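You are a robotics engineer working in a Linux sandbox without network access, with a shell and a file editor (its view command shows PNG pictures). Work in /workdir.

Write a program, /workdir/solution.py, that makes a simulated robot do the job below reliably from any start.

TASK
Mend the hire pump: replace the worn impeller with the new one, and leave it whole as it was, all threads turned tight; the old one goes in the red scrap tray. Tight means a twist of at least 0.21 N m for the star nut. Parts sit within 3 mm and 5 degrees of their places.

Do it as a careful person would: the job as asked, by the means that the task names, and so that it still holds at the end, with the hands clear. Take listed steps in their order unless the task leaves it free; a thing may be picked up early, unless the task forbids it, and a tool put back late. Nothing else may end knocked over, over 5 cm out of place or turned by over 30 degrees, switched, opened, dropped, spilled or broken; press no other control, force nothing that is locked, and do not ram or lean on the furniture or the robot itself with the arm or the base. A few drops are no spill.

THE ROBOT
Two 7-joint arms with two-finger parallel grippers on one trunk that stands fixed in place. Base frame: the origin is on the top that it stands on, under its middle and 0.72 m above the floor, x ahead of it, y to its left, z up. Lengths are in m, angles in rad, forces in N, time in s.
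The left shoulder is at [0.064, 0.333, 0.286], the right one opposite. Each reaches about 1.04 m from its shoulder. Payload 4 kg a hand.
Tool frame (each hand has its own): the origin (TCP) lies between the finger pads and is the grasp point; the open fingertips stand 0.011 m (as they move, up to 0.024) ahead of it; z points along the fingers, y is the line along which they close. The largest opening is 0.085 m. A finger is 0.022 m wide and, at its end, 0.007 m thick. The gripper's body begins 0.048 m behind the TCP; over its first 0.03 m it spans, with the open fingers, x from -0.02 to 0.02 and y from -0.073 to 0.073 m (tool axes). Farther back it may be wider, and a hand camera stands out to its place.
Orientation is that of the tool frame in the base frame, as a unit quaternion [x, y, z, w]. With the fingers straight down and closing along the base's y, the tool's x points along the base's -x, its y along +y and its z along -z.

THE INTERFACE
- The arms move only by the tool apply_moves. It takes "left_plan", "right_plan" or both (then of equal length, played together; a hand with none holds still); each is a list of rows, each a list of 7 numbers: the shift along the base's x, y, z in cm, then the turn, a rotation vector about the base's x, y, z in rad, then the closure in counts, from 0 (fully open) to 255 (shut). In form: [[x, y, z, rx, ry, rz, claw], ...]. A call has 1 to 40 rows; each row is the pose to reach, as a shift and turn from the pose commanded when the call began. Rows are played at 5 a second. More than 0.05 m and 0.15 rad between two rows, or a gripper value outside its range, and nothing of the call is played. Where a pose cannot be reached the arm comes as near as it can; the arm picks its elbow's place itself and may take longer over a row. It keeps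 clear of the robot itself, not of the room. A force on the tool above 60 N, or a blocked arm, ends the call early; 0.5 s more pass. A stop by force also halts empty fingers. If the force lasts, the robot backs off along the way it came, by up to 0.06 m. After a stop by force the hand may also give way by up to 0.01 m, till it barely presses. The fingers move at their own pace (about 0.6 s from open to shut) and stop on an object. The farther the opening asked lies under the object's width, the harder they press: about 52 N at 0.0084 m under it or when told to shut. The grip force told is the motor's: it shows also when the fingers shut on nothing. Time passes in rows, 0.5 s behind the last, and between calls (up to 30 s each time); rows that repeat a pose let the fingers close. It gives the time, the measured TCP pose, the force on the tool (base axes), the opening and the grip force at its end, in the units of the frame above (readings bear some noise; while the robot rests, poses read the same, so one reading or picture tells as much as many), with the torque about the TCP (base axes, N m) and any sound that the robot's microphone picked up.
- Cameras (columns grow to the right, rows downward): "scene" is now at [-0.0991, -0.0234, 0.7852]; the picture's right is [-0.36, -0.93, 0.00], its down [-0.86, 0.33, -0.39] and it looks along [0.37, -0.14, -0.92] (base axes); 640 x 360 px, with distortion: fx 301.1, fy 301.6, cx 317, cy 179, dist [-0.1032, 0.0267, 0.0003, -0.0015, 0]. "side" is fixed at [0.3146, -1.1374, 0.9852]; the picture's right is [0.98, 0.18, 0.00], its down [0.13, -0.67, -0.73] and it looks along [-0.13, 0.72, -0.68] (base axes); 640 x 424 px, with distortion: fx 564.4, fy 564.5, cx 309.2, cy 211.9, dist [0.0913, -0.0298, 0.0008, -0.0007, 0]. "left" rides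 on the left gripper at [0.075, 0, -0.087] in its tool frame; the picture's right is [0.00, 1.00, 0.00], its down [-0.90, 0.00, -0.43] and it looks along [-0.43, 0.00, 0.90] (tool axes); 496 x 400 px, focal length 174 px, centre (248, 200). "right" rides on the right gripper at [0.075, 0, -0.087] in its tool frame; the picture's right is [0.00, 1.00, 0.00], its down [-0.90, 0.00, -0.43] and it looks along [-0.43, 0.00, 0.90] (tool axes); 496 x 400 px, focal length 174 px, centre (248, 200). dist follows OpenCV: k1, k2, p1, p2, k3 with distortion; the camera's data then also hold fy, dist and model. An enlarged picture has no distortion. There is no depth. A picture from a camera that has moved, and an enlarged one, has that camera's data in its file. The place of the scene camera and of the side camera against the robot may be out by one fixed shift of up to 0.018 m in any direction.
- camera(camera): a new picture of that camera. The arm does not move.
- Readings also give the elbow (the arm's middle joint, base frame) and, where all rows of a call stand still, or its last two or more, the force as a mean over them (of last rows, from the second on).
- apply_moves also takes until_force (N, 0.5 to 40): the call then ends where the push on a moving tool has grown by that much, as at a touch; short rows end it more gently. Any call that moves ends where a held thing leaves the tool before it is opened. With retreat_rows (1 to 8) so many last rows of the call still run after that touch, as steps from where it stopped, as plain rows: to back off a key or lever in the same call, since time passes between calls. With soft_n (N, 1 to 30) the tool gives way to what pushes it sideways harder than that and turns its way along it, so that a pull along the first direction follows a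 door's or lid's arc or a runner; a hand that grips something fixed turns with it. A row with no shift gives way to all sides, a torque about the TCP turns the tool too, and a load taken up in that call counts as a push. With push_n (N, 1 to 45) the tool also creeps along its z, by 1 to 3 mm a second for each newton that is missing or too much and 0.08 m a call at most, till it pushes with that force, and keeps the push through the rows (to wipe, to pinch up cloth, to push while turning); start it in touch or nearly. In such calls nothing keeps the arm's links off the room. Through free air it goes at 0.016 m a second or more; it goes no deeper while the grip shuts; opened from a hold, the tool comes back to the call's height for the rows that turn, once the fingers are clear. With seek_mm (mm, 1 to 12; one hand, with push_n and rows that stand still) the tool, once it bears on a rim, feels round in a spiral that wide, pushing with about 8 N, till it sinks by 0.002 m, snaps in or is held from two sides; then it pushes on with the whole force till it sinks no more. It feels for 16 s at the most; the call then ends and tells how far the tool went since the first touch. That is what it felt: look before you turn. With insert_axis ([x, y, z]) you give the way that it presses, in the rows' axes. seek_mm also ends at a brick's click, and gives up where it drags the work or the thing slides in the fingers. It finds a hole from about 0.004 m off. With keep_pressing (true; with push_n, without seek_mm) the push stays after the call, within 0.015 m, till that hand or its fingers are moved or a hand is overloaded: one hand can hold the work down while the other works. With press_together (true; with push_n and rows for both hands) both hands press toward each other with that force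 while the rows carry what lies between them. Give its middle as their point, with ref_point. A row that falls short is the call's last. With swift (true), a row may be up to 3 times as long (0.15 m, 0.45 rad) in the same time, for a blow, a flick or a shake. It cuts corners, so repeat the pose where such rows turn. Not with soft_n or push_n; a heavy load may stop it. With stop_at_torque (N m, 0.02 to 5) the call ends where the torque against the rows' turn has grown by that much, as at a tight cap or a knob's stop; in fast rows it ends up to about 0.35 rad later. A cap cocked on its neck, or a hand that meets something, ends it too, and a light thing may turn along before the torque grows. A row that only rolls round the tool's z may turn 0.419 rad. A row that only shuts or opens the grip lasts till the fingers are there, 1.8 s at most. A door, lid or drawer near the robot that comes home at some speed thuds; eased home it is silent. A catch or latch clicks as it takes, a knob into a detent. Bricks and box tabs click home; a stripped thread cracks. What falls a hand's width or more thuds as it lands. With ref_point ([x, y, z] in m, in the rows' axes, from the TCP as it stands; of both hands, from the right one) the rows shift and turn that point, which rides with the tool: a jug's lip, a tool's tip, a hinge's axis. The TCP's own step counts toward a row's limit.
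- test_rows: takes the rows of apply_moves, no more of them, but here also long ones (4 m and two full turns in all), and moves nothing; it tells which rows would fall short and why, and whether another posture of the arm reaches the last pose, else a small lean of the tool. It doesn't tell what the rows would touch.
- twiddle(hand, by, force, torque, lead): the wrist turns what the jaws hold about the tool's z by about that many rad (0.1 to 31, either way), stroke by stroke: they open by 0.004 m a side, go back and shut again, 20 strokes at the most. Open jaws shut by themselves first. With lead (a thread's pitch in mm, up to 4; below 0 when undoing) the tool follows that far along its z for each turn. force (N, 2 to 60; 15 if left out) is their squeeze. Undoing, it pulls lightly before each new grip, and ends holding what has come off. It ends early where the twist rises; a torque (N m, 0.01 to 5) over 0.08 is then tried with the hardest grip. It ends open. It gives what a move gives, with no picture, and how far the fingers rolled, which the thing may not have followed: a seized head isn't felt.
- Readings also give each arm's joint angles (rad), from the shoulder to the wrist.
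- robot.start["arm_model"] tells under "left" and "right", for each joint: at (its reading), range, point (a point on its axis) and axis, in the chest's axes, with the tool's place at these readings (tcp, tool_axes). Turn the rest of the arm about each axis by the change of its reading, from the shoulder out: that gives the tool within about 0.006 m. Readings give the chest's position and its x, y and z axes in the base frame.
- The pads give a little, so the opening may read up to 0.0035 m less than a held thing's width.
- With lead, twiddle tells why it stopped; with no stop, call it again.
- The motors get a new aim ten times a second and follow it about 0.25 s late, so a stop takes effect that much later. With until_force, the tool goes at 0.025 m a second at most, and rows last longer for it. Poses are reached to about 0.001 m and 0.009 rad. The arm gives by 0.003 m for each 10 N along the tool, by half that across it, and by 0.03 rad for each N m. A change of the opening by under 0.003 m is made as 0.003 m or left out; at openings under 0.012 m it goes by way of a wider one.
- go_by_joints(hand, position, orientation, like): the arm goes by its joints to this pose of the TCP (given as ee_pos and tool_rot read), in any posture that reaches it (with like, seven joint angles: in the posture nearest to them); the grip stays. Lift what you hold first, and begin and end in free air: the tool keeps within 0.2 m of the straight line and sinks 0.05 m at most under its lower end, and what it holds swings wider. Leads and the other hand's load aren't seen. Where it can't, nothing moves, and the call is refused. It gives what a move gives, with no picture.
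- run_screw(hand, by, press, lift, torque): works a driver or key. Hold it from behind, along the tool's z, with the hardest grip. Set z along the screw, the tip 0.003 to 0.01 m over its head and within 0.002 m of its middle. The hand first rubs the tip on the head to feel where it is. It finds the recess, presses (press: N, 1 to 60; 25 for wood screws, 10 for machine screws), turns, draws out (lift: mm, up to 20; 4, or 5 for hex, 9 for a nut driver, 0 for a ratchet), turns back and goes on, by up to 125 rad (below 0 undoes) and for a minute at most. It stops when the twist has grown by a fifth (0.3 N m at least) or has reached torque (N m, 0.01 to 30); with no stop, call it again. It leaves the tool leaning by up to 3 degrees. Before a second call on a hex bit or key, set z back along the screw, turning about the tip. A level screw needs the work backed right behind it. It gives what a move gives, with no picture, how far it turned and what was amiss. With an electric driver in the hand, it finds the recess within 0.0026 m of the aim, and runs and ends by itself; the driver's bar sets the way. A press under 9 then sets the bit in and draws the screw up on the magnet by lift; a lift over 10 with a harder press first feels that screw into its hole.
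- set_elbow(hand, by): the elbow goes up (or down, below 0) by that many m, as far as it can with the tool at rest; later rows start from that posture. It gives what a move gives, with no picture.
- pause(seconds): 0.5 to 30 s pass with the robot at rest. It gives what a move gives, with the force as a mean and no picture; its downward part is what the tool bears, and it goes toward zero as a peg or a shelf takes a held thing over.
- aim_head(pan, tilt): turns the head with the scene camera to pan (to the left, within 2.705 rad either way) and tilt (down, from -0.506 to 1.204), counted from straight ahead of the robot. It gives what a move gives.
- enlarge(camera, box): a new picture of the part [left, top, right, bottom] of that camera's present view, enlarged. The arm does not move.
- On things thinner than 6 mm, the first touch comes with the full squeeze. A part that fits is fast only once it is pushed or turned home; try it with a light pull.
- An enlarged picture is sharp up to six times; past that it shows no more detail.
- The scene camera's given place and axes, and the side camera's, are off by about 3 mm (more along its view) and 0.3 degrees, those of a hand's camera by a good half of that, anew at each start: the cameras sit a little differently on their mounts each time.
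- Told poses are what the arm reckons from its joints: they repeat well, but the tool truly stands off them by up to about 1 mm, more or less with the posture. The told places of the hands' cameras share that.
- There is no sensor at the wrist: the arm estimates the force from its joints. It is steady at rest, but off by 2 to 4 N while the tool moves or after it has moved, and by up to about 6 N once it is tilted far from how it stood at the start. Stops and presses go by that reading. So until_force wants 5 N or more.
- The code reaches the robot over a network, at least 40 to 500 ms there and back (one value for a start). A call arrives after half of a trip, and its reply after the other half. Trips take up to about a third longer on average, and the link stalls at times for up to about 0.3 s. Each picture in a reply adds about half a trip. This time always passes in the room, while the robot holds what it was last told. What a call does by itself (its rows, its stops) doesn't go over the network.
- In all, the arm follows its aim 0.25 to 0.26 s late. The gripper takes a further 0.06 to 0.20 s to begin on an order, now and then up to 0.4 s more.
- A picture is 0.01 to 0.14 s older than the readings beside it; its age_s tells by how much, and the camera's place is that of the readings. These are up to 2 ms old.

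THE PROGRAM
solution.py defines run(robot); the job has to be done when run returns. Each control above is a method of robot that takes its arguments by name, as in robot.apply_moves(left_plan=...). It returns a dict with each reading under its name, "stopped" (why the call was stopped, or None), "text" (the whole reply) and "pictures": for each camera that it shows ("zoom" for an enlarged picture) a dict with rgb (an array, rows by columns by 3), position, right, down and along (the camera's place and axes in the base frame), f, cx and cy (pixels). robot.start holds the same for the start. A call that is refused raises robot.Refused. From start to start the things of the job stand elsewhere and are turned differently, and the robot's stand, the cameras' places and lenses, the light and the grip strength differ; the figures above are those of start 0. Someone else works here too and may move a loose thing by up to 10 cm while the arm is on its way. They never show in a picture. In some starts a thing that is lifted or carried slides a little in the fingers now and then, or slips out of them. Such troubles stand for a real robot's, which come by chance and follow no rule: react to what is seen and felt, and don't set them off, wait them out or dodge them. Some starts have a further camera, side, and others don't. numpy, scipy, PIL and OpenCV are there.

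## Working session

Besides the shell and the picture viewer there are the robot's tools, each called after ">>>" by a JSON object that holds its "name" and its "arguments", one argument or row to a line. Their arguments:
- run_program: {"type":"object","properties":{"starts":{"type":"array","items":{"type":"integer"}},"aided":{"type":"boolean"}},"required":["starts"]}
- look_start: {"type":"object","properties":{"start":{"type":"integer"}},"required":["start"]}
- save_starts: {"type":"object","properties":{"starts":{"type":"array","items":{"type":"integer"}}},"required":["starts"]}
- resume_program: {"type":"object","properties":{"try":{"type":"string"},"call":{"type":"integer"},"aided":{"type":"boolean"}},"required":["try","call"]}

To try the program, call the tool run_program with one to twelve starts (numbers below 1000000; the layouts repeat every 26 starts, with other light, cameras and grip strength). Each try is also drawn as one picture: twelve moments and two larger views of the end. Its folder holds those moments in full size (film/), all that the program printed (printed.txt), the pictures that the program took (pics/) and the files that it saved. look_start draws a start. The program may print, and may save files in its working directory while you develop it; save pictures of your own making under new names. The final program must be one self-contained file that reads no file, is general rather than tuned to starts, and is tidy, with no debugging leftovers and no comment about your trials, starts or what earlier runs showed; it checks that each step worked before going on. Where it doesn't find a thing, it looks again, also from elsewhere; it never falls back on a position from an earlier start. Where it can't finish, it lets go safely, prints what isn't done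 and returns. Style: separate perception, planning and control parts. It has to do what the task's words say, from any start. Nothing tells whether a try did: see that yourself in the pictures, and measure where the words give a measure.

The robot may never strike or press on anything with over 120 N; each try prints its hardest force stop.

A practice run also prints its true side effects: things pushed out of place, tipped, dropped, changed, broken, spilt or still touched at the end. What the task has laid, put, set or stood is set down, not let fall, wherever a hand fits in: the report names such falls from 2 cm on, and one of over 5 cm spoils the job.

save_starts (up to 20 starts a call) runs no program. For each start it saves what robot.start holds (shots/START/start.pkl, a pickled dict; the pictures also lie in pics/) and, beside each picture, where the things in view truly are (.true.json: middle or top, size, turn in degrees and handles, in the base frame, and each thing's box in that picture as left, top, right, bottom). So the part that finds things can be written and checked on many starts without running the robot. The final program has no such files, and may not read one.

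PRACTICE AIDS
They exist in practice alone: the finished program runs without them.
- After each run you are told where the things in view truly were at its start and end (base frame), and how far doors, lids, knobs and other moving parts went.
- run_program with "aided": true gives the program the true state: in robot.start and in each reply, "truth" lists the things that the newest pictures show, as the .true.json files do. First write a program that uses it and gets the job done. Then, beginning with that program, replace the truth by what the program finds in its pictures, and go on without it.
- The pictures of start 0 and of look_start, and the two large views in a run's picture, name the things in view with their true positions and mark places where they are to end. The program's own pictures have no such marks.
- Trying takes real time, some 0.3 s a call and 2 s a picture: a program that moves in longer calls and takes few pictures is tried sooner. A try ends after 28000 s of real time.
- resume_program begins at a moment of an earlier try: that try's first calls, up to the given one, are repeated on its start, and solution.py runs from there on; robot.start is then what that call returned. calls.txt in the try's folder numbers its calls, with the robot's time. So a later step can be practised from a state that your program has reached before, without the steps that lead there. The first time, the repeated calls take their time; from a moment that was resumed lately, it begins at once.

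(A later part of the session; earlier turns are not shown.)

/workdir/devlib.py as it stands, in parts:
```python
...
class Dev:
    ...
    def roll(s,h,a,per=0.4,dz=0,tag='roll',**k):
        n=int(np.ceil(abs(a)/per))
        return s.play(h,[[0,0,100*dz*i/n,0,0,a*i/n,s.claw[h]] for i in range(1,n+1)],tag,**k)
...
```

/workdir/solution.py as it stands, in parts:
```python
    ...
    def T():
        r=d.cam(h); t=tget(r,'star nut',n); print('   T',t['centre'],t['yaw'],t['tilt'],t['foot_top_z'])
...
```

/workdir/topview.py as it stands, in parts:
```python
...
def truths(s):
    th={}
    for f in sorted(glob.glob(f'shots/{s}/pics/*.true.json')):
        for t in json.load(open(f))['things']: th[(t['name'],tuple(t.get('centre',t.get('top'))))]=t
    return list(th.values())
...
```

```bash
mkdir -p /workdir/src && cd /workdir/src && cat > a_geometry.py <<'E'
"""Replace the worn impeller of the hire pump and put the pump together again.

Parts: geometry, perception, planning, control, and the job itself.
Lengths are in m, angles in rad, forces in N; poses are in the robot's base frame.
"""
from dataclasses import dataclass, replace

import cv2
import numpy as np
from scipy import ndimage
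from scipy.spatial.transform import Rotation

# ================================================================== geometry

UP = np.array([0.0, 0.0, 1.0])
FINGERS_DOWN = np.diag([-1.0, 1.0, -1.0])


def wrap(angle, period=2 * np.pi):
    return (angle + period / 2) % period - period / 2


def turn(vector):
    return Rotation.from_rotvec(vector).as_matrix()


def turn_vector(matrix):
    return Rotation.from_matrix(matrix).as_rotvec()


def unit(vectors):
    return vectors / np.maximum(np.linalg.norm(vectors, axis=-1, keepdims=True), 1e-12)


class Pose:
    """A rigid placement: position p and rotation matrix R."""

    def __init__(self, p=(0.0, 0.0, 0.0), R=np.eye(3)):
        self.p = np.array(p, float)
        self.R = np.array(R, float)

    @classmethod
    def level(cls, x, y, z, yaw=0.0):
        return cls((x, y, z), turn(yaw * UP))

    def __matmul__(self, other):
        return Pose(self.apply(other.p), self.R @ other.R)

    def inverse(self):
        return Pose(-self.R.T @ self.p, self.R.T)

    def apply(self, points):
        return np.asarray(points) @ self.R.T + self.p

    def nudged(self, change):
        """Shifted by change[:3] and turned about its own origin by change[3:]."""
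        return Pose(self.p + change[:3], turn(change[3:]) @ self.R)

    def raised(self, by):
        return Pose(self.p + by * UP, self.R)

    def turned_about(self, point, angle):
        """Turned about the vertical line through a point."""
        spin = turn(angle * UP)
        return Pose(point + spin @ (self.p - point), spin @ self.R)

    def levelled(self, z):
        return Pose.level(self.p[0], self.p[1], z, self.yaw)

    @property
    def yaw(self):
        return np.arctan2(self.R[1, 0] - self.R[0, 1], self.R[0, 0] + self.R[1, 1])

    @property
    def tilt(self):
        return np.arccos(np.clip(self.R[2, 2], -1, 1))


def apart(a, b):
    """Horizontal distance between two poses."""
    return np.linalg.norm(a.p[:2] - b.p[:2])


@dataclass(frozen=True)
class Solid:
    """An upright cylinder in a part's frame, with an optional bore or six lobes."""
    radius: float
    foot: float
    top: float
    x: float = 0.0
    bore: float = 0.0
    lobe: float = 0.0
    rims: str = "both"

    def rim_points(self):
        """Points on the rims, their tangents, and the same points just off the surface."""
        heights = {"both": ((self.top, 1), (self.foot, -1)), "top": ((self.top, 1),), "none": ()}
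        for radius, side in ((self.radius, 1), (self.bore, -1)):
            for z, face in heights[self.rims] if radius else ():
                count = 72 if self.lobe else int(np.clip(radius / 0.0005, 20, 110))
                angle = np.linspace(0, 2 * np.pi, count, endpoint=False)
                outward = np.stack([np.cos(angle), np.sin(angle), 0 * angle], -1)
                points = outward * (radius + self.lobe * np.cos(6 * angle))[:, None] + (self.x, 0, z)
                tangents = unit(np.roll(points, -1, 0) - np.roll(points, 1, 0))
                yield points, tangents, points + 0.0003 * (side * outward + face * UP)

    def touches(self, points):
        radial = np.hypot(points[:, 0] - self.x, points[:, 1])
        return ((radial < self.radius - self.lobe) & (radial >= self.bore)
                & (points[:, 2] > self.foot - 0.0005) & (points[:, 2] < self.top + 0.0005))

    def hides(self, points, eye):
        """Whether the solid lies between each point and the eye."""
        ray = eye - points
        rise = np.where(np.abs(ray[:, 2]) < 1e-9, 1e-9, ray[:, 2])
        near, far = np.sort(np.clip((np.array([[self.foot], [self.top]]) - points[:, 2]) / rise, 0, 1), 0)
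        start, run = points[:, :2] - (self.x, 0), ray[:, :2]
        nearest = np.clip(-(start * run).sum(1) / np.maximum((run * run).sum(1), 1e-12), near, far)
        least, first, last = (np.linalg.norm(start + t[:, None] * run, axis=1) for t in (nearest, near, far))
        return (far > near) & (least < self.radius - self.lobe) & (np.maximum(first, last) >= self.bore)


class Shape:
    """A part as a union of solids, with the rims that show as edges in a picture."""

    def __init__(self, *solids):
        self.solids = solids
        rims = []
        for solid in solids:
            for points, tangents, probes in solid.rim_points():
                bare = ~np.any([other.touches(probes) for other in solids if other is not solid]
                               + [np.zeros(len(probes), bool)], 0)
                rims.append((points[bare], tangents[bare], probes[bare]))
        self.points, self.tangents, self.probes = (np.concatenate(column) for column in zip(*rims))
        self.radius = max(abs(solid.x) + solid.radius + solid.lobe for solid in solids)
        self.height = max(solid.top for solid in solids)

    def visible_from(self, eye):
        return ~np.any([solid.hides(self.probes, eye) for solid in self.solids], 0)


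def lifted(solids, by, **changes):
    return [replace(solid, foot=solid.foot + by, top=solid.top + by, **changes) for solid in solids]


# The pump's parts. Each frame has its origin under the part's middle and its x axis through the ears.
STUD_X, STUD_TOP, SHAFT_TOP, HOUSING_TOP = 0.078, 0.158, 0.138, 0.134
FLANGE_RADIUS = 0.068


def flange(foot, top, bore=0.0, hole=0.0035, rims="both"):
    ears = [Solid(0.014, foot, top, x, bore=hole, rims=rims) for x in (-STUD_X, STUD_X)]
    return [Solid(FLANGE_RADIUS, foot, top, bore=bore, rims=rims)] + ears


STUDS = [Solid(0.003, HOUSING_TOP, STUD_TOP, x, rims="top") for x in (-STUD_X, STUD_X)]
HOUSING = Shape(*flange(0.11, HOUSING_TOP, bore=0.05, hole=0.0, rims="top"), *STUDS)
STRAINER_SHAPE = Shape(*flange(0, 0.004), Solid(0.038, 0.004, 0.030, rims="top"), Solid(0.019, 0.030, 0.048, rims="top"))
WEAR_PLATE_SHAPE = Shape(*flange(0, 0.005, bore=0.017), Solid(0.024, 0.005, 0.023, bore=0.017, rims="top"))
IMPELLER_SHAPE = Shape(Solid(0.045, 0, 0.004), Solid(0.013, 0.004, 0.036, rims="top"))
NUT_SHAPE = Shape(Solid(0.008, 0, 0.010), Solid(0.015, 0.010, 0.021, lobe=0.0014), Solid(0.013, 0.021, 0.024, lobe=0.0012, rims="top"))
E
cat > b_perception.py <<'E'


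# ================================================================ perception

def hand_boxes(opening):
    """The gripper as boxes (low corner, high corner) in its tool frame."""
    half = opening / 2
    fingers = [((-0.013, half - 0.001, -0.03), (0.013, half + 0.014, 0.026)),
               ((-0.021, half - 0.003, -0.09), (0.021, 0.08, -0.012))]
    mirrored = [((low[0], -high[1], low[2]), (high[0], -low[1], high[2])) for low, high in fingers]
    return np.array(fingers + mirrored + [((-0.04, -0.05, -0.09), (0.04, 0.05, -0.05))])


class View:
    """A picture with its camera; for a hand's camera also the tool's pose and opening."""

    def __init__(self, picture, tool=None, opening=0.0, correction=np.zeros(6)):
        self.rgb = np.asarray(picture["rgb"])
        self.told = camera_pose(picture)
        self.focal = np.array([picture["f"], picture.get("fy", picture["f"])])
        self.centre = np.array([picture["cx"], picture["cy"]])
        self.distortion = picture.get("dist")
        self.tool, self.opening = tool, opening
        self.correct(correction)
        self.tone = cv2.GaussianBlur(np.sqrt(self.rgb.astype(np.float32) / 255), (0, 0), 0.7)

    def correct(self, correction):
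        self.camera = self.told @ Pose().nudged(correction)

    def project(self, points):
        local = (np.asarray(points) - self.camera.p) @ self.camera.R
        flat = np.clip(local[..., :2] / np.maximum(local[..., 2:], 1e-3), -5, 5)
        if self.distortion is not None:
            k1, k2, p1, p2, k3 = self.distortion
            x, y = flat[..., 0], flat[..., 1]
            r2 = x * x + y * y
            scale = 1 + r2 * (k1 + r2 * (k2 + r2 * k3))
            bent = np.stack([x * scale + 2 * p1 * x * y + p2 * (r2 + 2 * x * x),
                             y * scale + p1 * (r2 + 2 * y * y) + 2 * p2 * x * y], -1)
            flat = np.where(r2[..., None] < 3, bent, 5)
        return np.where(local[..., 2:] > 1e-3, flat * self.focal + self.centre - PIXEL_ORIGIN, -1e3)

    def pixel_size(self, point):
        return max((point - self.camera.p) @ self.camera.R[:, 2], 0.02) / self.focal[0]

    def shows(self, points):
        """Whether points fall inside the picture and clear of the camera's own gripper."""
        pixels = self.project(points)
        seen = np.all((pixels > 2) & (pixels < np.array(self.rgb.shape[1::-1]) - 3), -1)
        if self.tool is not None:
            to_tool = self.tool.inverse()
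            eye = to_tool.apply(self.camera.p)
            ray = to_tool.apply(points) - eye
            ray = np.where(np.abs(ray) < 1e-9, 1e-9, ray)
            for low, high in hand_boxes(self.opening):
                a, b = (low - eye) / ray, (high - eye) / ray
                seen &= np.minimum(a, b).max(-1) >= np.minimum(np.maximum(a, b).min(-1), 1)
        return seen

    @staticmethod
    def sample(image, pixels):
        pixels = pixels.astype(np.float32)
        return cv2.remap(image, pixels[..., 0], pixels[..., 1], cv2.INTER_LINEAR, borderMode=cv2.BORDER_REPLICATE)


PIXEL_ORIGIN = 0.5


def camera_pose(picture):
    axes = np.column_stack([picture["right"], picture["down"], picture["along"]])
    return Pose(picture["position"], turn(turn_vector(axes)))


class EdgeProfiles:
    """The edges found across a shape's visible rims in one view."""
    SAMPLES = 41

    def __init__(self, shape, pose, view, reach):
        self.view = view
        keep = shape.visible_from(pose.inverse().apply(view.camera.p)) & view.shows(pose.apply(shape.points))
        self.local = shape.points[keep]
        self.count = len(self.local)
        if not self.count:
            return
        points = pose.apply(self.local)
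        self.pixels = view.project(points)
        along = unit(view.project(points + 1e-4 * shape.tangents[keep] @ pose.R.T) - self.pixels)
        self.across = along[:, ::-1] * (1, -1)
        self.scale = view.pixel_size(pose.p + shape.height / 2 * pose.R[:, 2])
        self.span = max(reach / self.scale, 3.0)
        self.offsets = np.linspace(-self.span, self.span, max(self.SAMPLES, 2 * int(self.span * 1.5) + 1))
        line = self.pixels[:, None] + self.offsets[:, None] * self.across[:, None]
        step = sum(view.sample(view.tone, line + 0.7 * self.across[:, None] + side * along[:, None])
                   - view.sample(view.tone, line - 0.7 * self.across[:, None] + side * along[:, None])
                   for side in (-1.0, 0.0, 1.0))
        slope = ndimage.gaussian_filter1d(np.linalg.norm(step, axis=-1) / 3, 1.0, axis=1)
        crest = np.zeros(slope.shape, bool)
        crest[:, 1:-1] = (slope[:, 1:-1] >= slope[:, :-2]) & (slope[:, 1:-1] > slope[:, 2:])
        self.edges = crest * slope ** 2 / (slope ** 2 + EDGE_CONTRAST ** 2)

    def moved(self, pose):
        """How far, in pixels, each point has gone across its rim at another pose."""
        return ((self.view.project(pose.apply(self.local)) - self.pixels) * self.across).sum(-1)

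    def score(self, shifts, blur):
        """Agreement with the edges for each row of shifts."""
        pitch = self.offsets[1] - self.offsets[0]
        sigma = max(blur / self.scale, 0.6) / pitch
        soft = np.minimum(ndimage.gaussian_filter1d(self.edges, sigma, axis=1, mode="constant") * sigma * 2.5, 1)
        index = np.clip(np.rint((shifts + self.span) / pitch).astype(int), 0, len(self.offsets) - 1)
        return soft[np.arange(self.count), index].sum(-1)

    def nearest(self, blur):
        """Offset and weight of the likeliest edge of each point."""
        weights = self.edges * np.exp(-0.5 * (self.offsets / max(blur / self.scale, 0.8)) ** 2)
        return self.offsets[weights.argmax(1)], weights.max(1)


EDGE_CONTRAST = 0.025
SEARCH_CLOUD = np.random.default_rng(0).uniform(-1, 1, (1200, 6))


def pose_slopes(profiles, pose):
    return np.stack([profiles.moved(pose.nudged(1e-5 * axis)) for axis in np.eye(6)], -1) / 1e-5


def align(shape, views, pose, spread):
    """Searches the box of half-widths `spread` round a pose for the best agreement with the edges."""
    spread = np.array(spread, float)
    while True:
        reach = max(spread[:3].max(), shape.radius * spread[3:].max())
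        found = [profiles for profiles in (EdgeProfiles(shape, pose, view, 1.6 * reach) for view in views) if profiles.count]
        if not found or reach < 0.0005:
            return pose
        slopes = [pose_slopes(profiles, pose) for profiles in found]
        best = np.zeros(6)
        for size in (1.0, 0.4):
            trials = np.vstack([best, best + size * spread * SEARCH_CLOUD])
            scores = sum(profiles.score(trials @ slope.T, size * reach / 6) for profiles, slope in zip(found, slopes))
            best = trials[scores.argmax()]
        pose, spread = pose.nudged(best), 0.45 * spread


def refine(shape, views, pose, prior, spread, mount_spread=np.zeros(6)):
    """Least-squares fit to the nearest edges. Returns the pose, the camera correction and the support.

    `spread` is how far the pose may be from `prior`; with `mount_spread` the views' common
    camera correction is solved for too. The support is the share of rim points that lie on an edge.
    """
    spread, correction, support = np.concatenate([spread, mount_spread]), np.zeros(6), 0.0
    free = spread > 0
    for blur in (0.001, 0.0007, 0.0005, 0.0004, 0.0003, 0.0003):
        rows, targets, shares = [], [], []
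        for view in views:
            profiles = EdgeProfiles(shape, pose, view, 3 * blur)
            if profiles.count < 12:
                continue
            offsets, weights = profiles.nearest(blur)
            slopes = pose_slopes(profiles, pose)
            lever = turn_cross(pose.p - view.camera.p)
            to_pose = -np.block([[view.told.R, -lever @ view.told.R], [np.zeros((3, 3)), view.told.R]])
            gain = np.sqrt(weights * 60 / max(profiles.count, 60)) / max(0.0002 / profiles.scale, 0.35)
            rows.append(gain[:, None] * np.hstack([slopes, slopes @ to_pose])[:, free])
            targets.append(gain * offsets)
            shares.append(weights.mean())
        if not rows:
            return pose, correction, 0.0
        drift = np.concatenate([pose.p - prior.p, turn_vector(pose.R @ prior.R.T), correction])
        rows.append(np.diag(1 / spread[free]))
        targets.append(-drift[free] / spread[free])
        change = np.zeros(12)
        change[free] = np.linalg.lstsq(np.vstack(rows), np.concatenate(targets), rcond=None)[0]
        pose, correction, support = pose.nudged(change[:6]), correction + change[6:], np.mean(shares)
        if free[6:].any():
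            for view in views:
                view.correct(correction)
    return pose, correction, support


def turn_cross(vector):
    return np.cross(np.eye(3), vector)


def fit(shape, views, guess, spread):
    """The pose near a guess at which the shape's rims lie on the views' edges, and its support."""
    pose, _, support = refine(shape, views, align(shape, views, guess, spread), guess, spread)
    return pose, support
E
cd /workdir; cat > build.py <<'E'
import glob,sys
src=''.join(open(f).read() for f in sorted(glob.glob('/workdir/src/[a-e]_*.py')))
open('/workdir/core.py','w').write(src)
if len(sys.argv)>1:
    tail=''.join('\n\n'+open(f).read() for f in sys.argv[1:] if f!='final')
    open('/workdir/solution.py','w').write(src+tail)
print(len(src.splitlines()),'lines')
E
cat > dbg.py <<'E'
import json,cv2,numpy as np,pickle
import core
from core import *
np.set_printoptions(precision=4,suppress=True,linewidth=200)
MOUNT=Pose([0.0753,0,-0.0867],np.column_stack([[0,1,0],[-0.9028,0,-0.43],[-0.43,0,0.9028]]))
def loadpic(path):
    p=json.load(open(path+'.json')); p={k:(np.array(v) if isinstance(v,list) else v) for k,v in p.items()}
    p['rgb']=cv2.imread(path+'.png')[:,:,::-1].copy(); return p
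def handview(path,w=0.085):
    p=loadpic(path); return View(p,camera_pose(p)@MOUNT.inverse(),w)
def overlay(view,items,k=2,crop=None,text=''):
    im=cv2.resize(view.rgb,None,fx=k,fy=k,interpolation=cv2.INTER_CUBIC)
    for shape,pose,*col in items:
        keep=shape.visible_from(pose.inverse().apply(view.camera.p))&view.shows(pose.apply(shape.points))
        for u in view.project(pose.apply(shape.points[keep])):
            cv2.circle(im,tuple(int(x) for x in np.rint(((u+0.5)*k-0.5)*16)),14,col[0] if col else (0,255,0),-1,cv2.LINE_AA,4)
    if crop is not None:
        c=((view.project(items[0][1].p+items[0][0].height/2*UP)+0.5)*k).astype(int); h=crop//2
        im=cv2.copyMakeBorder(im,h,h,h,h,cv2.BORDER_CONSTANT); c=np.clip(c,0,np.array(im.shape[1::-1])-crop); im=im[c[1]:c[1]+crop,c[0]:c[0]+crop].copy()
    cv2.putText(im,text,(4,16),0,0.5,(255,0,255),1); return im
def sheet(ims,n,out='/workdir/pics/m.png'):
    h=max(i.shape[0] for i in ims); w=max(i.shape[1] for i in ims); M=np.zeros(((len(ims)+n-1)//n*h,n*w,3),np.uint8)
    for k,i in enumerate(ims): M[k//n*h:k//n*h+i.shape[0],k%n*w:k%n*w+i.shape[1]]=i
    cv2.imwrite(out,M[:,:,::-1])
def ps(p): return '(%.1f %.1f %.1f | yaw %.1f tilt %.1f)'%(*(p.p*1000),np.degrees(p.yaw),np.degrees(p.tilt))
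E
python3 build.py; cat > t1.py <<'E'
from dbg import *
import time
D=np.radians
cases=[('009_start9/pics/151_zoom',STRAINER_SHAPE,Pose.level(.11,-.1,.139,D(-90)),.06),
('009_start9/pics/168_zoom',WEAR_PLATE_SHAPE,Pose.level(.11,-.1,.134,D(-90)),.07),
('010_start9/pics/186_zoom',HOUSING,Pose.level(.11,-.1,0,D(-90)),.07),
('006_start3/pics/009_zoom',NUT_SHAPE,Pose.level(.327,.083,.144,D(45)),.045)]
ims=[]
for f,sh,g,w in cases:
    v=handview('runs/'+f,w); t=time.time()
    p,s=fit(sh,[v],g,[.004,.004,.003,0,0,.05]); print(f,ps(p),round(s,2),round(time.time()-t,2))
    ims.append(overlay(v,[(sh,p)]))
sheet(ims,2)
E
python3 t1.py
```

```text
348 lines
009_start9/pics/151_zoom (109.5 -101.3 137.7 | yaw -89.6 tilt 0.0) 0.6 0.09
009_start9/pics/168_zoom (108.7 -101.5 131.9 | yaw -89.9 tilt 0.0) 0.67 0.07
010_start9/pics/186_zoom (109.3 -101.5 -0.9 | yaw -88.9 tilt 0.0) 0.69 0.04
006_start3/pics/009_zoom (328.7 81.3 143.8 | yaw 44.2 tilt 0.0) 0.72 0.03
```

View /workdir/pics/m.png

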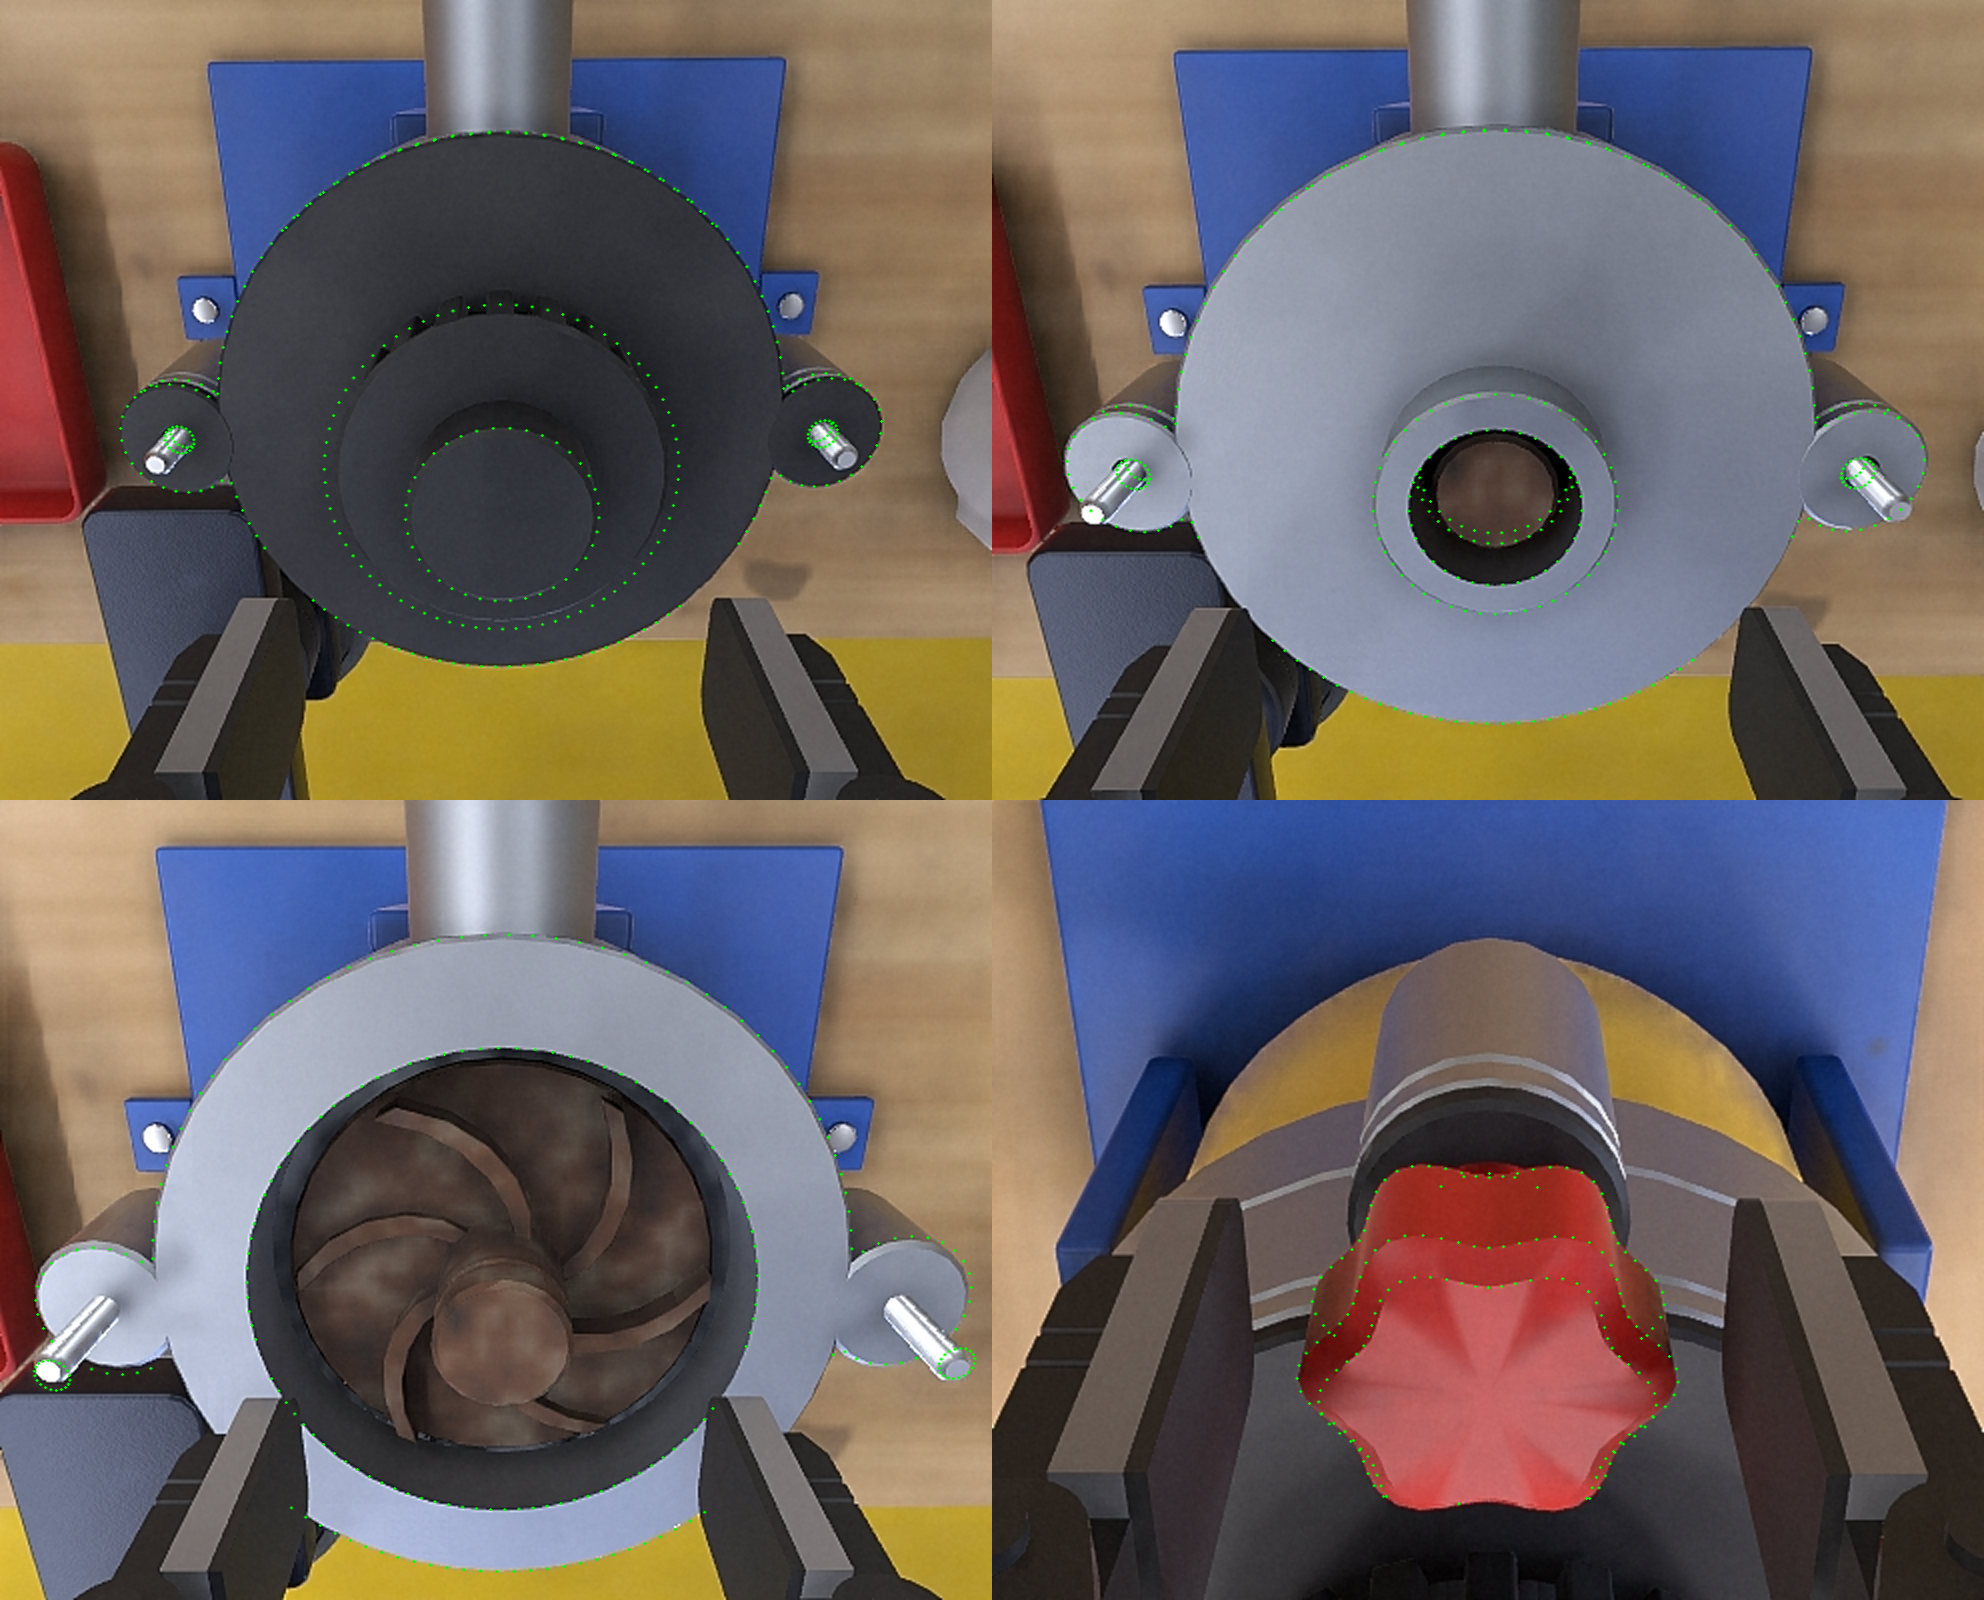

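```bash
cd /workdir; cat >> src/b_perception.py <<'E'


class TopView:
    """A view redrawn as if seen from above, true to scale for what lies at height z."""

    def __init__(self, view, centre, half, z, cell):
        steps = np.arange(-half, half + cell / 2, cell)
        self.points = np.stack(np.meshgrid(centre[0] + steps, centre[1] + steps, [z], indexing="ij"), -1)[:, :, 0]
        pixels = view.project(self.points)
        self.cell = cell
        self.seen = view.shows(self.points)
        self.tone = view.sample(view.tone, pixels)

    def ring_score(self, radius):
        """For each cell, how much of a circle round it runs along edges."""
        dx, dy = np.gradient(cv2.GaussianBlur(self.tone, (0, 0), 0.8), axis=(0, 1))
        gain = self.seen / ((dx * dx + dy * dy).sum(-1) + (0.6 * EDGE_CONTRAST) ** 2)
        size = int(radius / self.cell) + 3
        x, y = np.mgrid[-size:size + 1, -size:size + 1]
        ring = np.exp(-0.5 * (np.hypot(x, y) - radius / self.cell) ** 2)
        angle = 2 * np.arctan2(y, x)
        return sum(cv2.filter2D((gain * image.sum(-1)).astype(np.float32), -1, ring * wave / ring.sum(),
                                borderType=cv2.BORDER_CONSTANT)
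                   for image, wave in ((dx * dx - dy * dy, np.cos(angle)), (2 * dx * dy, np.sin(angle))))

    def share(self, mask, radius):
        """For each cell, the share of a disc round it that the mask covers."""
        size = int(radius / self.cell)
        disc = np.hypot(*np.mgrid[-size:size + 1, -size:size + 1]) <= size
        return cv2.filter2D((mask & self.seen).astype(np.float32), -1, disc / disc.sum(), borderType=cv2.BORDER_CONSTANT)

    def peaks(self, score, least, count):
        """The places of the best local maxima of a score, best first."""
        crest = (score == ndimage.maximum_filter(score, int(0.03 / self.cell))) & (score > least)
        return self.points[crest][np.argsort(-score[crest])[:count]]


def is_red(tone):
    return (tone[..., 0] > 1.27 * tone[..., 1]) & (tone[..., 2] > 0.85 * tone[..., 1]) & (tone[..., 0] > 0.45)


def is_blue(tone):
    return tone[..., 2] > 1.25 * tone[..., 0]


def is_brass(tone):
    return (tone[..., 0] > 1.33 * tone[..., 2]) & (tone[..., 1] > 1.17 * tone[..., 2])


def is_black(tone):
    return (tone.max(-1) < 0.66) & (tone.max(-1) < 1.25 * tone.min(-1))


def is_grey(tone):
    return (tone.min(-1) > 0.5) & (tone[..., 0] < 1.06 * tone[..., 2]) & (tone[..., 2] < 1.2 * tone[..., 0])


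def colour_share(view, points, test):
    points = np.asarray(points).reshape(1, -1, 3)
    return np.mean(test(view.sample(view.tone, view.project(points))) & view.shows(points))


def circle(radius, z, count=24, x=0.0):
    angle = np.linspace(0, 2 * np.pi, count, endpoint=False)
    return np.stack([x + radius * np.cos(angle), radius * np.sin(angle), np.full(count, z)], -1)


def find_pump(view):
    """The pump's rough pose in a far view: a black disc between two red nuts, on a blue foot."""
    top = TopView(view, (0.2, 0.0), 0.8, 0.145, 0.003)
    best, best_score = None, 0.1
    for x, y, _ in top.peaks(top.share(is_black(top.tone), 0.06) * (0.2 + top.ring_score(FLANGE_RADIUS)), 0.15, 12):
        poses = [Pose.level(x, y, 0, yaw) for yaw in np.arange(0, np.pi, 0.04)]
        red = [min(colour_share(view, pose.apply(np.vstack([circle(r, 0.16, 10, side) for r in (0.005, 0.012)])), is_red)
                   for side in (-STUD_X, STUD_X)) for pose in poses]
        red = ndimage.gaussian_filter1d(red, 1.5, mode="wrap")
        pose = poses[red.argmax()]
        score = red.max() * min(1.0, 4 * colour_share(view, pose.apply(circle(0.08, 0.008, 48)), is_blue))
        if score > best_score:
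            best, best_score = pose, score
    return best
E
python3 build.py; cat > t2.py <<'E'
from dbg import *
from topview import truths
import time
for s in range(26):
    d=pickle.load(open(f'shots/{s}/start.pkl','rb')); T={t['name']:t for t in truths(s)}['strainer']
    o=[]
    for c in('scene','side'):
        v=View(d['pictures'][c]); t=time.time(); p=find_pump(v)
        o.append(None if p is None else (np.round((p.p[:2]-T['centre'][:2])*1000,1), round(float(np.degrees(wrap(p.yaw-np.radians(T['yaw']),np.pi))),1),round(time.time()-t,2)))
    print(s,o)
E
python3 t2.py
```

```text
429 lines
0 [(array([-1.,  3.]), -0.6, 0.35), (array([-7.,  0.]), 1.7, 0.39)]
1 [(array([-7.,  0.]), -0.6, 0.37), (array([-10.,   0.]), 1.7, 0.4)]
2 [(array([-1.,  3.]), -0.6, 0.4), (array([-7.,  3.]), 1.7, 0.37)]
3 [(array([-1.,  6.]), 0.2, 0.37), (array([-10.,  12.]), -2.1, 0.38)]
4 [(array([-1., -3.]), -0.6, 0.37), (array([-4.,  0.]), -0.6, 0.39)]
5 [(array([-1., -9.]), -0.6, 0.34), (array([-4., -3.]), -0.6, 0.39)]
6 [(array([ 8., -1.]), -0.6, 0.29), (array([8., 5.]), -0.6, 0.38)]
7 [(array([9., 8.]), -2.1, 0.38), (array([-3.,  8.]), 0.2, 0.39)]
8 [(array([9., 8.]), 0.2, 0.38), (array([9., 2.]), 2.5, 0.4)]
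9 [(array([-2.,  2.]), -0.6, 0.38), (array([-5., -4.]), -0.6, 0.38)]
10 [(array([-8., -7.]), -0.6, 0.33), (array([ -5., -10.]), -0.6, 0.38)]
11 [(array([-3.,  2.]), 0.2, 0.39), (array([-12.,   2.]), 0.2, 0.39)]
12 [(array([ 5., 10.]), -0.6, 0.39), (array([-1.,  7.]), 1.7, 0.38)]
13 [(array([ 9., -1.]), 0.2, 0.38), (array([3., 2.]), 0.2, 0.4)]
14 [(array([ 6., -4.]), 0.2, 0.38), (array([ 0., -7.]), 0.2, 0.37)]
15 [(array([-2.,  5.]), -0.6, 0.39), (array([1., 2.]), -0.6, 0.37)]
16 [(array([12.,  5.]), -2.1, 0.38), (array([3., 5.]), 0.2, 0.38)]
17 [(array([ 2., 11.]), 0.2, 0.38), (array([-7., 11.]), 0.2, 0.4)]
18 [(array([ 1., -1.]), -0.6, 0.4), (array([-5., -4.]), -2.9, 0.41)]
19 [(array([3., 5.]), -2.1, 0.39), (array([-12.,   8.]), 0.2, 0.41)]
20 [(array([0., 2.]), 0.2, 0.38), (array([ 3., -1.]), 0.2, 0.39)]
21 [(array([6., 5.]), 0.2, 0.38), (array([3., 8.]), 0.2, 0.4)]
22 [(array([-3.,  5.]), 0.2, 0.39), (array([-6.,  8.]), 0.2, 0.39)]
23 [(array([-8., -4.]), -0.6, 0.38), (array([-2., -7.]), -0.6, 0.37)]
24 [(array([9., 2.]), -2.1, 0.37), (array([9., 2.]), 0.2, 0.39)]
25 [(array([0., 4.]), 0.2, 0.38), (array([-6., 10.]), 0.2, 0.39)]
```

```bash
cd /workdir; cat > src/c_planning.py <<'E'


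# ================================================================== planning

class Reach:
    """Where one arm can hold its tool, and how it gets from pose to pose."""
    UPPER_ARM, FOREARM, HAND = 0.4208, 0.3143, 0.3095
    NEAREST, FARTHEST = 0.262, 0.712
    ROLL_LIMIT, SWING_LIMIT = 2.7, 2.7

    def __init__(self, shoulder):
        self.shoulder = np.array(shoulder, float)

    def wrist(self, tool):
        return tool.p - self.HAND * tool.R[:, 2]

    def swing(self, point):
        return np.arctan2(point[1] - self.shoulder[1], point[0] - self.shoulder[0])

    def roll(self, tool):
        """The tool's turn about the vertical from where its camera points away from the arm's base."""
        return wrap(heading(tool) - self.swing(self.wrist(tool)))

    def route(self, start, goal, stride):
        """Poses from start to goal: straight, but bent round the base, and never winding the wrist past its end."""
        spin = (self.swing(self.wrist(goal)) - self.swing(self.wrist(start))) + (self.roll(goal) - self.roll(start))
        tip = turn_vector(turn(-spin * UP) @ goal.R @ start.R.T)
        share = np.linspace(0, 1, 101)
        turns = turn(share[:, None] * spin * UP) @ turn(share[:, None] * tip) @ start.R
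        places = start.p + share[:, None] * (goal.p - start.p)
        outward = (places - self.HAND * turns[:, :, 2] - self.shoulder)[:, :2]
        radial = np.linalg.norm(outward, axis=1)
        least = np.minimum(radial[0] + share * (radial[-1] - radial[0]), 0.27)
        places[:, :2] += unit(outward) * np.maximum(least - radial, 0)[:, None]
        cost = np.maximum(np.linalg.norm(np.diff(places, axis=0), axis=1) / stride,
                          np.hypot(spin, np.linalg.norm(tip)) / 100 / 0.135)
        cost = np.concatenate([[0], np.cumsum(cost + 1e-9)])
        marks = np.interp(np.linspace(0, cost[-1], int(np.ceil(cost[-1])) + 1)[1:], cost, share)
        return [Pose([np.interp(mark, share, column) for column in places.T],
                     turn(mark * spin * UP) @ turn(mark * tip) @ start.R) for mark in marks]


def heading(tool):
    """The compass direction of the tool's x axis, on which its camera sits."""
    return Pose(R=tool.R @ FINGERS_DOWN).yaw + np.pi


def tool_pose(place, direction, lean=0.0):
    """Fingers down at a place, the camera toward a direction, the wrist leaning toward the camera."""
    return Pose(place, turn((direction + np.pi) * UP) @ FINGERS_DOWN @ turn((0, -lean, 0)))
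E
cat > src/d_control.py <<'E'


# =================================================================== control

FULL_OPENING = 0.0853


class Rig:
    """The robot, with its latest readings."""

    def __init__(self, robot):
        self.robot, self.readings = robot, robot.start

    def call(self, control, **arguments):
        reply = getattr(self.robot, control)(**arguments)
        if "left_ee_pos" in reply:
            self.readings = reply
        return reply


class Arm:
    """One arm with its gripper and camera. It keeps track of the pose last commanded, its aim."""

    def __init__(self, rig, name):
        self.rig, self.name = rig, name
        start = rig.readings
        base = start["arm_model"][name]["point"][0]
        self.reach = Reach(np.add(start["chest position"], (base[0], base[1], 0)))
        self.aim, self.aim_is_sure = self.tool, True
        self.asked_opening = FULL_OPENING
        self.mount = self.tool.inverse() @ camera_pose(start["pictures"][name])
        self.lens = View(start["pictures"][name])
        self.correction = np.zeros(6)

    def reading(self, what):
        return self.rig.readings[f"{self.name}_{what}"]

    @property
    def tool(self):
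        return Pose(self.reading("ee_pos"), Rotation.from_quat(self.reading("tool_rot")).as_matrix())

    @property
    def opening(self):
        return self.reading("width")

    def rows(self, poses, opening):
        claw = int(round(255 * (1 - np.clip(opening / FULL_OPENING, 0, 1))))
        rows, last = [], np.zeros(3)
        for pose in poses:
            vector = turn_vector(pose.R @ self.aim.R.T)
            last = min(vector, vector - 2 * np.pi * unit(vector), key=lambda way: np.linalg.norm(way - last))
            rows.append([*map(float, 100 * (pose.p - self.aim.p)), *map(float, last), claw])
        return {f"{self.name}_plan": rows}

    def play(self, poses, opening=None, **options):
        """Runs the tool through poses. Returns why it was stopped, or None."""
        if opening is not None:
            self.asked_opening = opening
        for first in range(0, len(poses), 40):
            batch = poses[first:first + 40]
            stopped = self.rig.call("apply_moves", **self.rows(batch, self.asked_opening), **options)["stopped"]
            self.aim = batch[-1]
            if stopped or "push_n" in options or "soft_n" in options:
                self.aim, self.aim_is_sure = self.tool, False
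                return stopped
        return None

    def move(self, goal, stride=0.045, opening=None):
        """Goes to a pose in free air, and brings the aim into line with where the tool is."""
        stopped = self.play(self.reach.route(self.aim, goal, stride), opening)
        miss = np.concatenate([self.tool.p - self.aim.p, turn_vector(self.tool.R @ self.aim.R.T)])
        sure = self.aim_is_sure and np.linalg.norm(miss[:3]) < 0.003 and np.linalg.norm(miss[3:]) < 0.02
        self.aim, self.aim_is_sure = self.aim.nudged(miss * (0.3 if sure else 1.0)), True
        return stopped

    def look(self, point=None, radius=None):
        """A picture of the hand's camera, enlarged round a sphere if one is given."""
        if point is None:
            picture = self.rig.call("camera", camera=self.name)["pictures"][self.name]
        else:
            self.lens.camera = self.tool @ self.mount
            size = np.array(self.lens.rgb.shape[1::-1])
            pixels = self.lens.project(point + radius * np.vstack([np.eye(3), -np.eye(3)]))
            half = size / 2 * np.clip((np.ptp(pixels, axis=0) / size).max(), 1 / 5, 1)
            middle = np.clip((pixels.min(0) + pixels.max(0)) / 2, half, size - half)
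            box = [int(round(edge)) for edge in (*(middle - half), *(middle + half))]
            picture = self.rig.call("enlarge", camera=self.name, box=box)["pictures"]["zoom"]
        return View(picture, camera_pose(picture) @ self.mount.inverse(), self.opening, self.correction)
E
cat > src/x_survey.py <<'E'
import pickle, time
def run(robot):
    np.set_printoptions(precision=2,suppress=True,linewidth=200)
    t0=time.time(); rec=[]
    rig=Rig(robot); rec.append(('start',robot.start))
    call=rig.call
    def logged(c,**k):
        r=call(c,**k)
        if r.get('pictures'): rec.append((c,dict(r,readings={k:v for k,v in rig.readings.items() if k!='pictures'})))
        if r.get('stopped'): print(c,r['stopped'])
        return r
    rig.call=logged
    arms={n:Arm(rig,n) for n in('left','right')}
    pump=find_pump(View(robot.start['pictures']['scene']))
    for n,s in(('right',-1),('left',1)):
        a=arms[n]
        a.move(Pose([*a.aim.p[:2],max(a.aim.p[2],0.40)],a.aim.R))
        a.move(tool_pose([0.3,0.6*s,0.42],a.reach.swing([0.3,0.6*s])))
    pan=np.arctan2(pump.p[1],pump.p[0]+0.1)
    for dp in(-1.3,1.3,0):
        r=rig.call('aim_head',pan=float(pan+dp),tilt=1.2)
        if not r.get('pictures'): rig.call('camera',camera='scene')
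    a=arms['left']; sw=a.reach.swing(pump.p)
    def to(g):
        a.move(g); e=np.concatenate([a.tool.p-g.p,turn_vector(a.tool.R@g.R.T)])*1000; print('e',e,np.array(a.reading('joint angles')))
    u=pump.R[:,0]; v=pump.R[:,1]
    for off,roll in((0.2*u,1.5),(-0.2*u,-1.5)):
        p=pump.p+off+0.40*UP
        if 0.25<np.linalg.norm((p-a.reach.shoulder)[:2])<0.56 :
            to(tool_pose(p,a.reach.swing(p)+roll)); a.look()
    to(tool_pose(pump.p+0.36*UP,sw-1.5)); a.look()
    for roll,z in((-2.1,0.27),(-0.7,0.25),(0.7,0.27),(2.1,0.25)):
        d=sw+roll
        g=tool_pose(pump.p+z*UP-0.03*np.array([np.cos(d),np.sin(d),0]),d)
        print(rig.call('test_rows',**a.rows(a.reach.route(a.aim,g,0.045),0.085))['text'][:200])
        to(g); a.look(); a.look(pump.p+0.15*UP,0.11)
    for k in range(3): to(g)
    to(Pose(g.p+0.13*UP,g.R)); a.look()
    pickle.dump(rec,open('survey.pkl','wb'))
    print('clock',rig.readings['clock'],'real',time.time()-t0)
E
python3 build.py src/x_survey.py; python3 - <<'E'
import sys; sys.path.insert(0,'/workdir')
from core import *
t=tool_pose([0,0,0],0.3,0.2); print(t.R, heading(t), -t.R[:,2])
E
```

```text
567 lines
[[ 0.93629336  0.29552021 -0.18979606]
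 [ 0.28962948 -0.95533649 -0.0587108 ]
 [-0.19866933  0.         -0.98006658]] 0.2999999999999994 [0.18979606 0.0587108  0.98006658]
```

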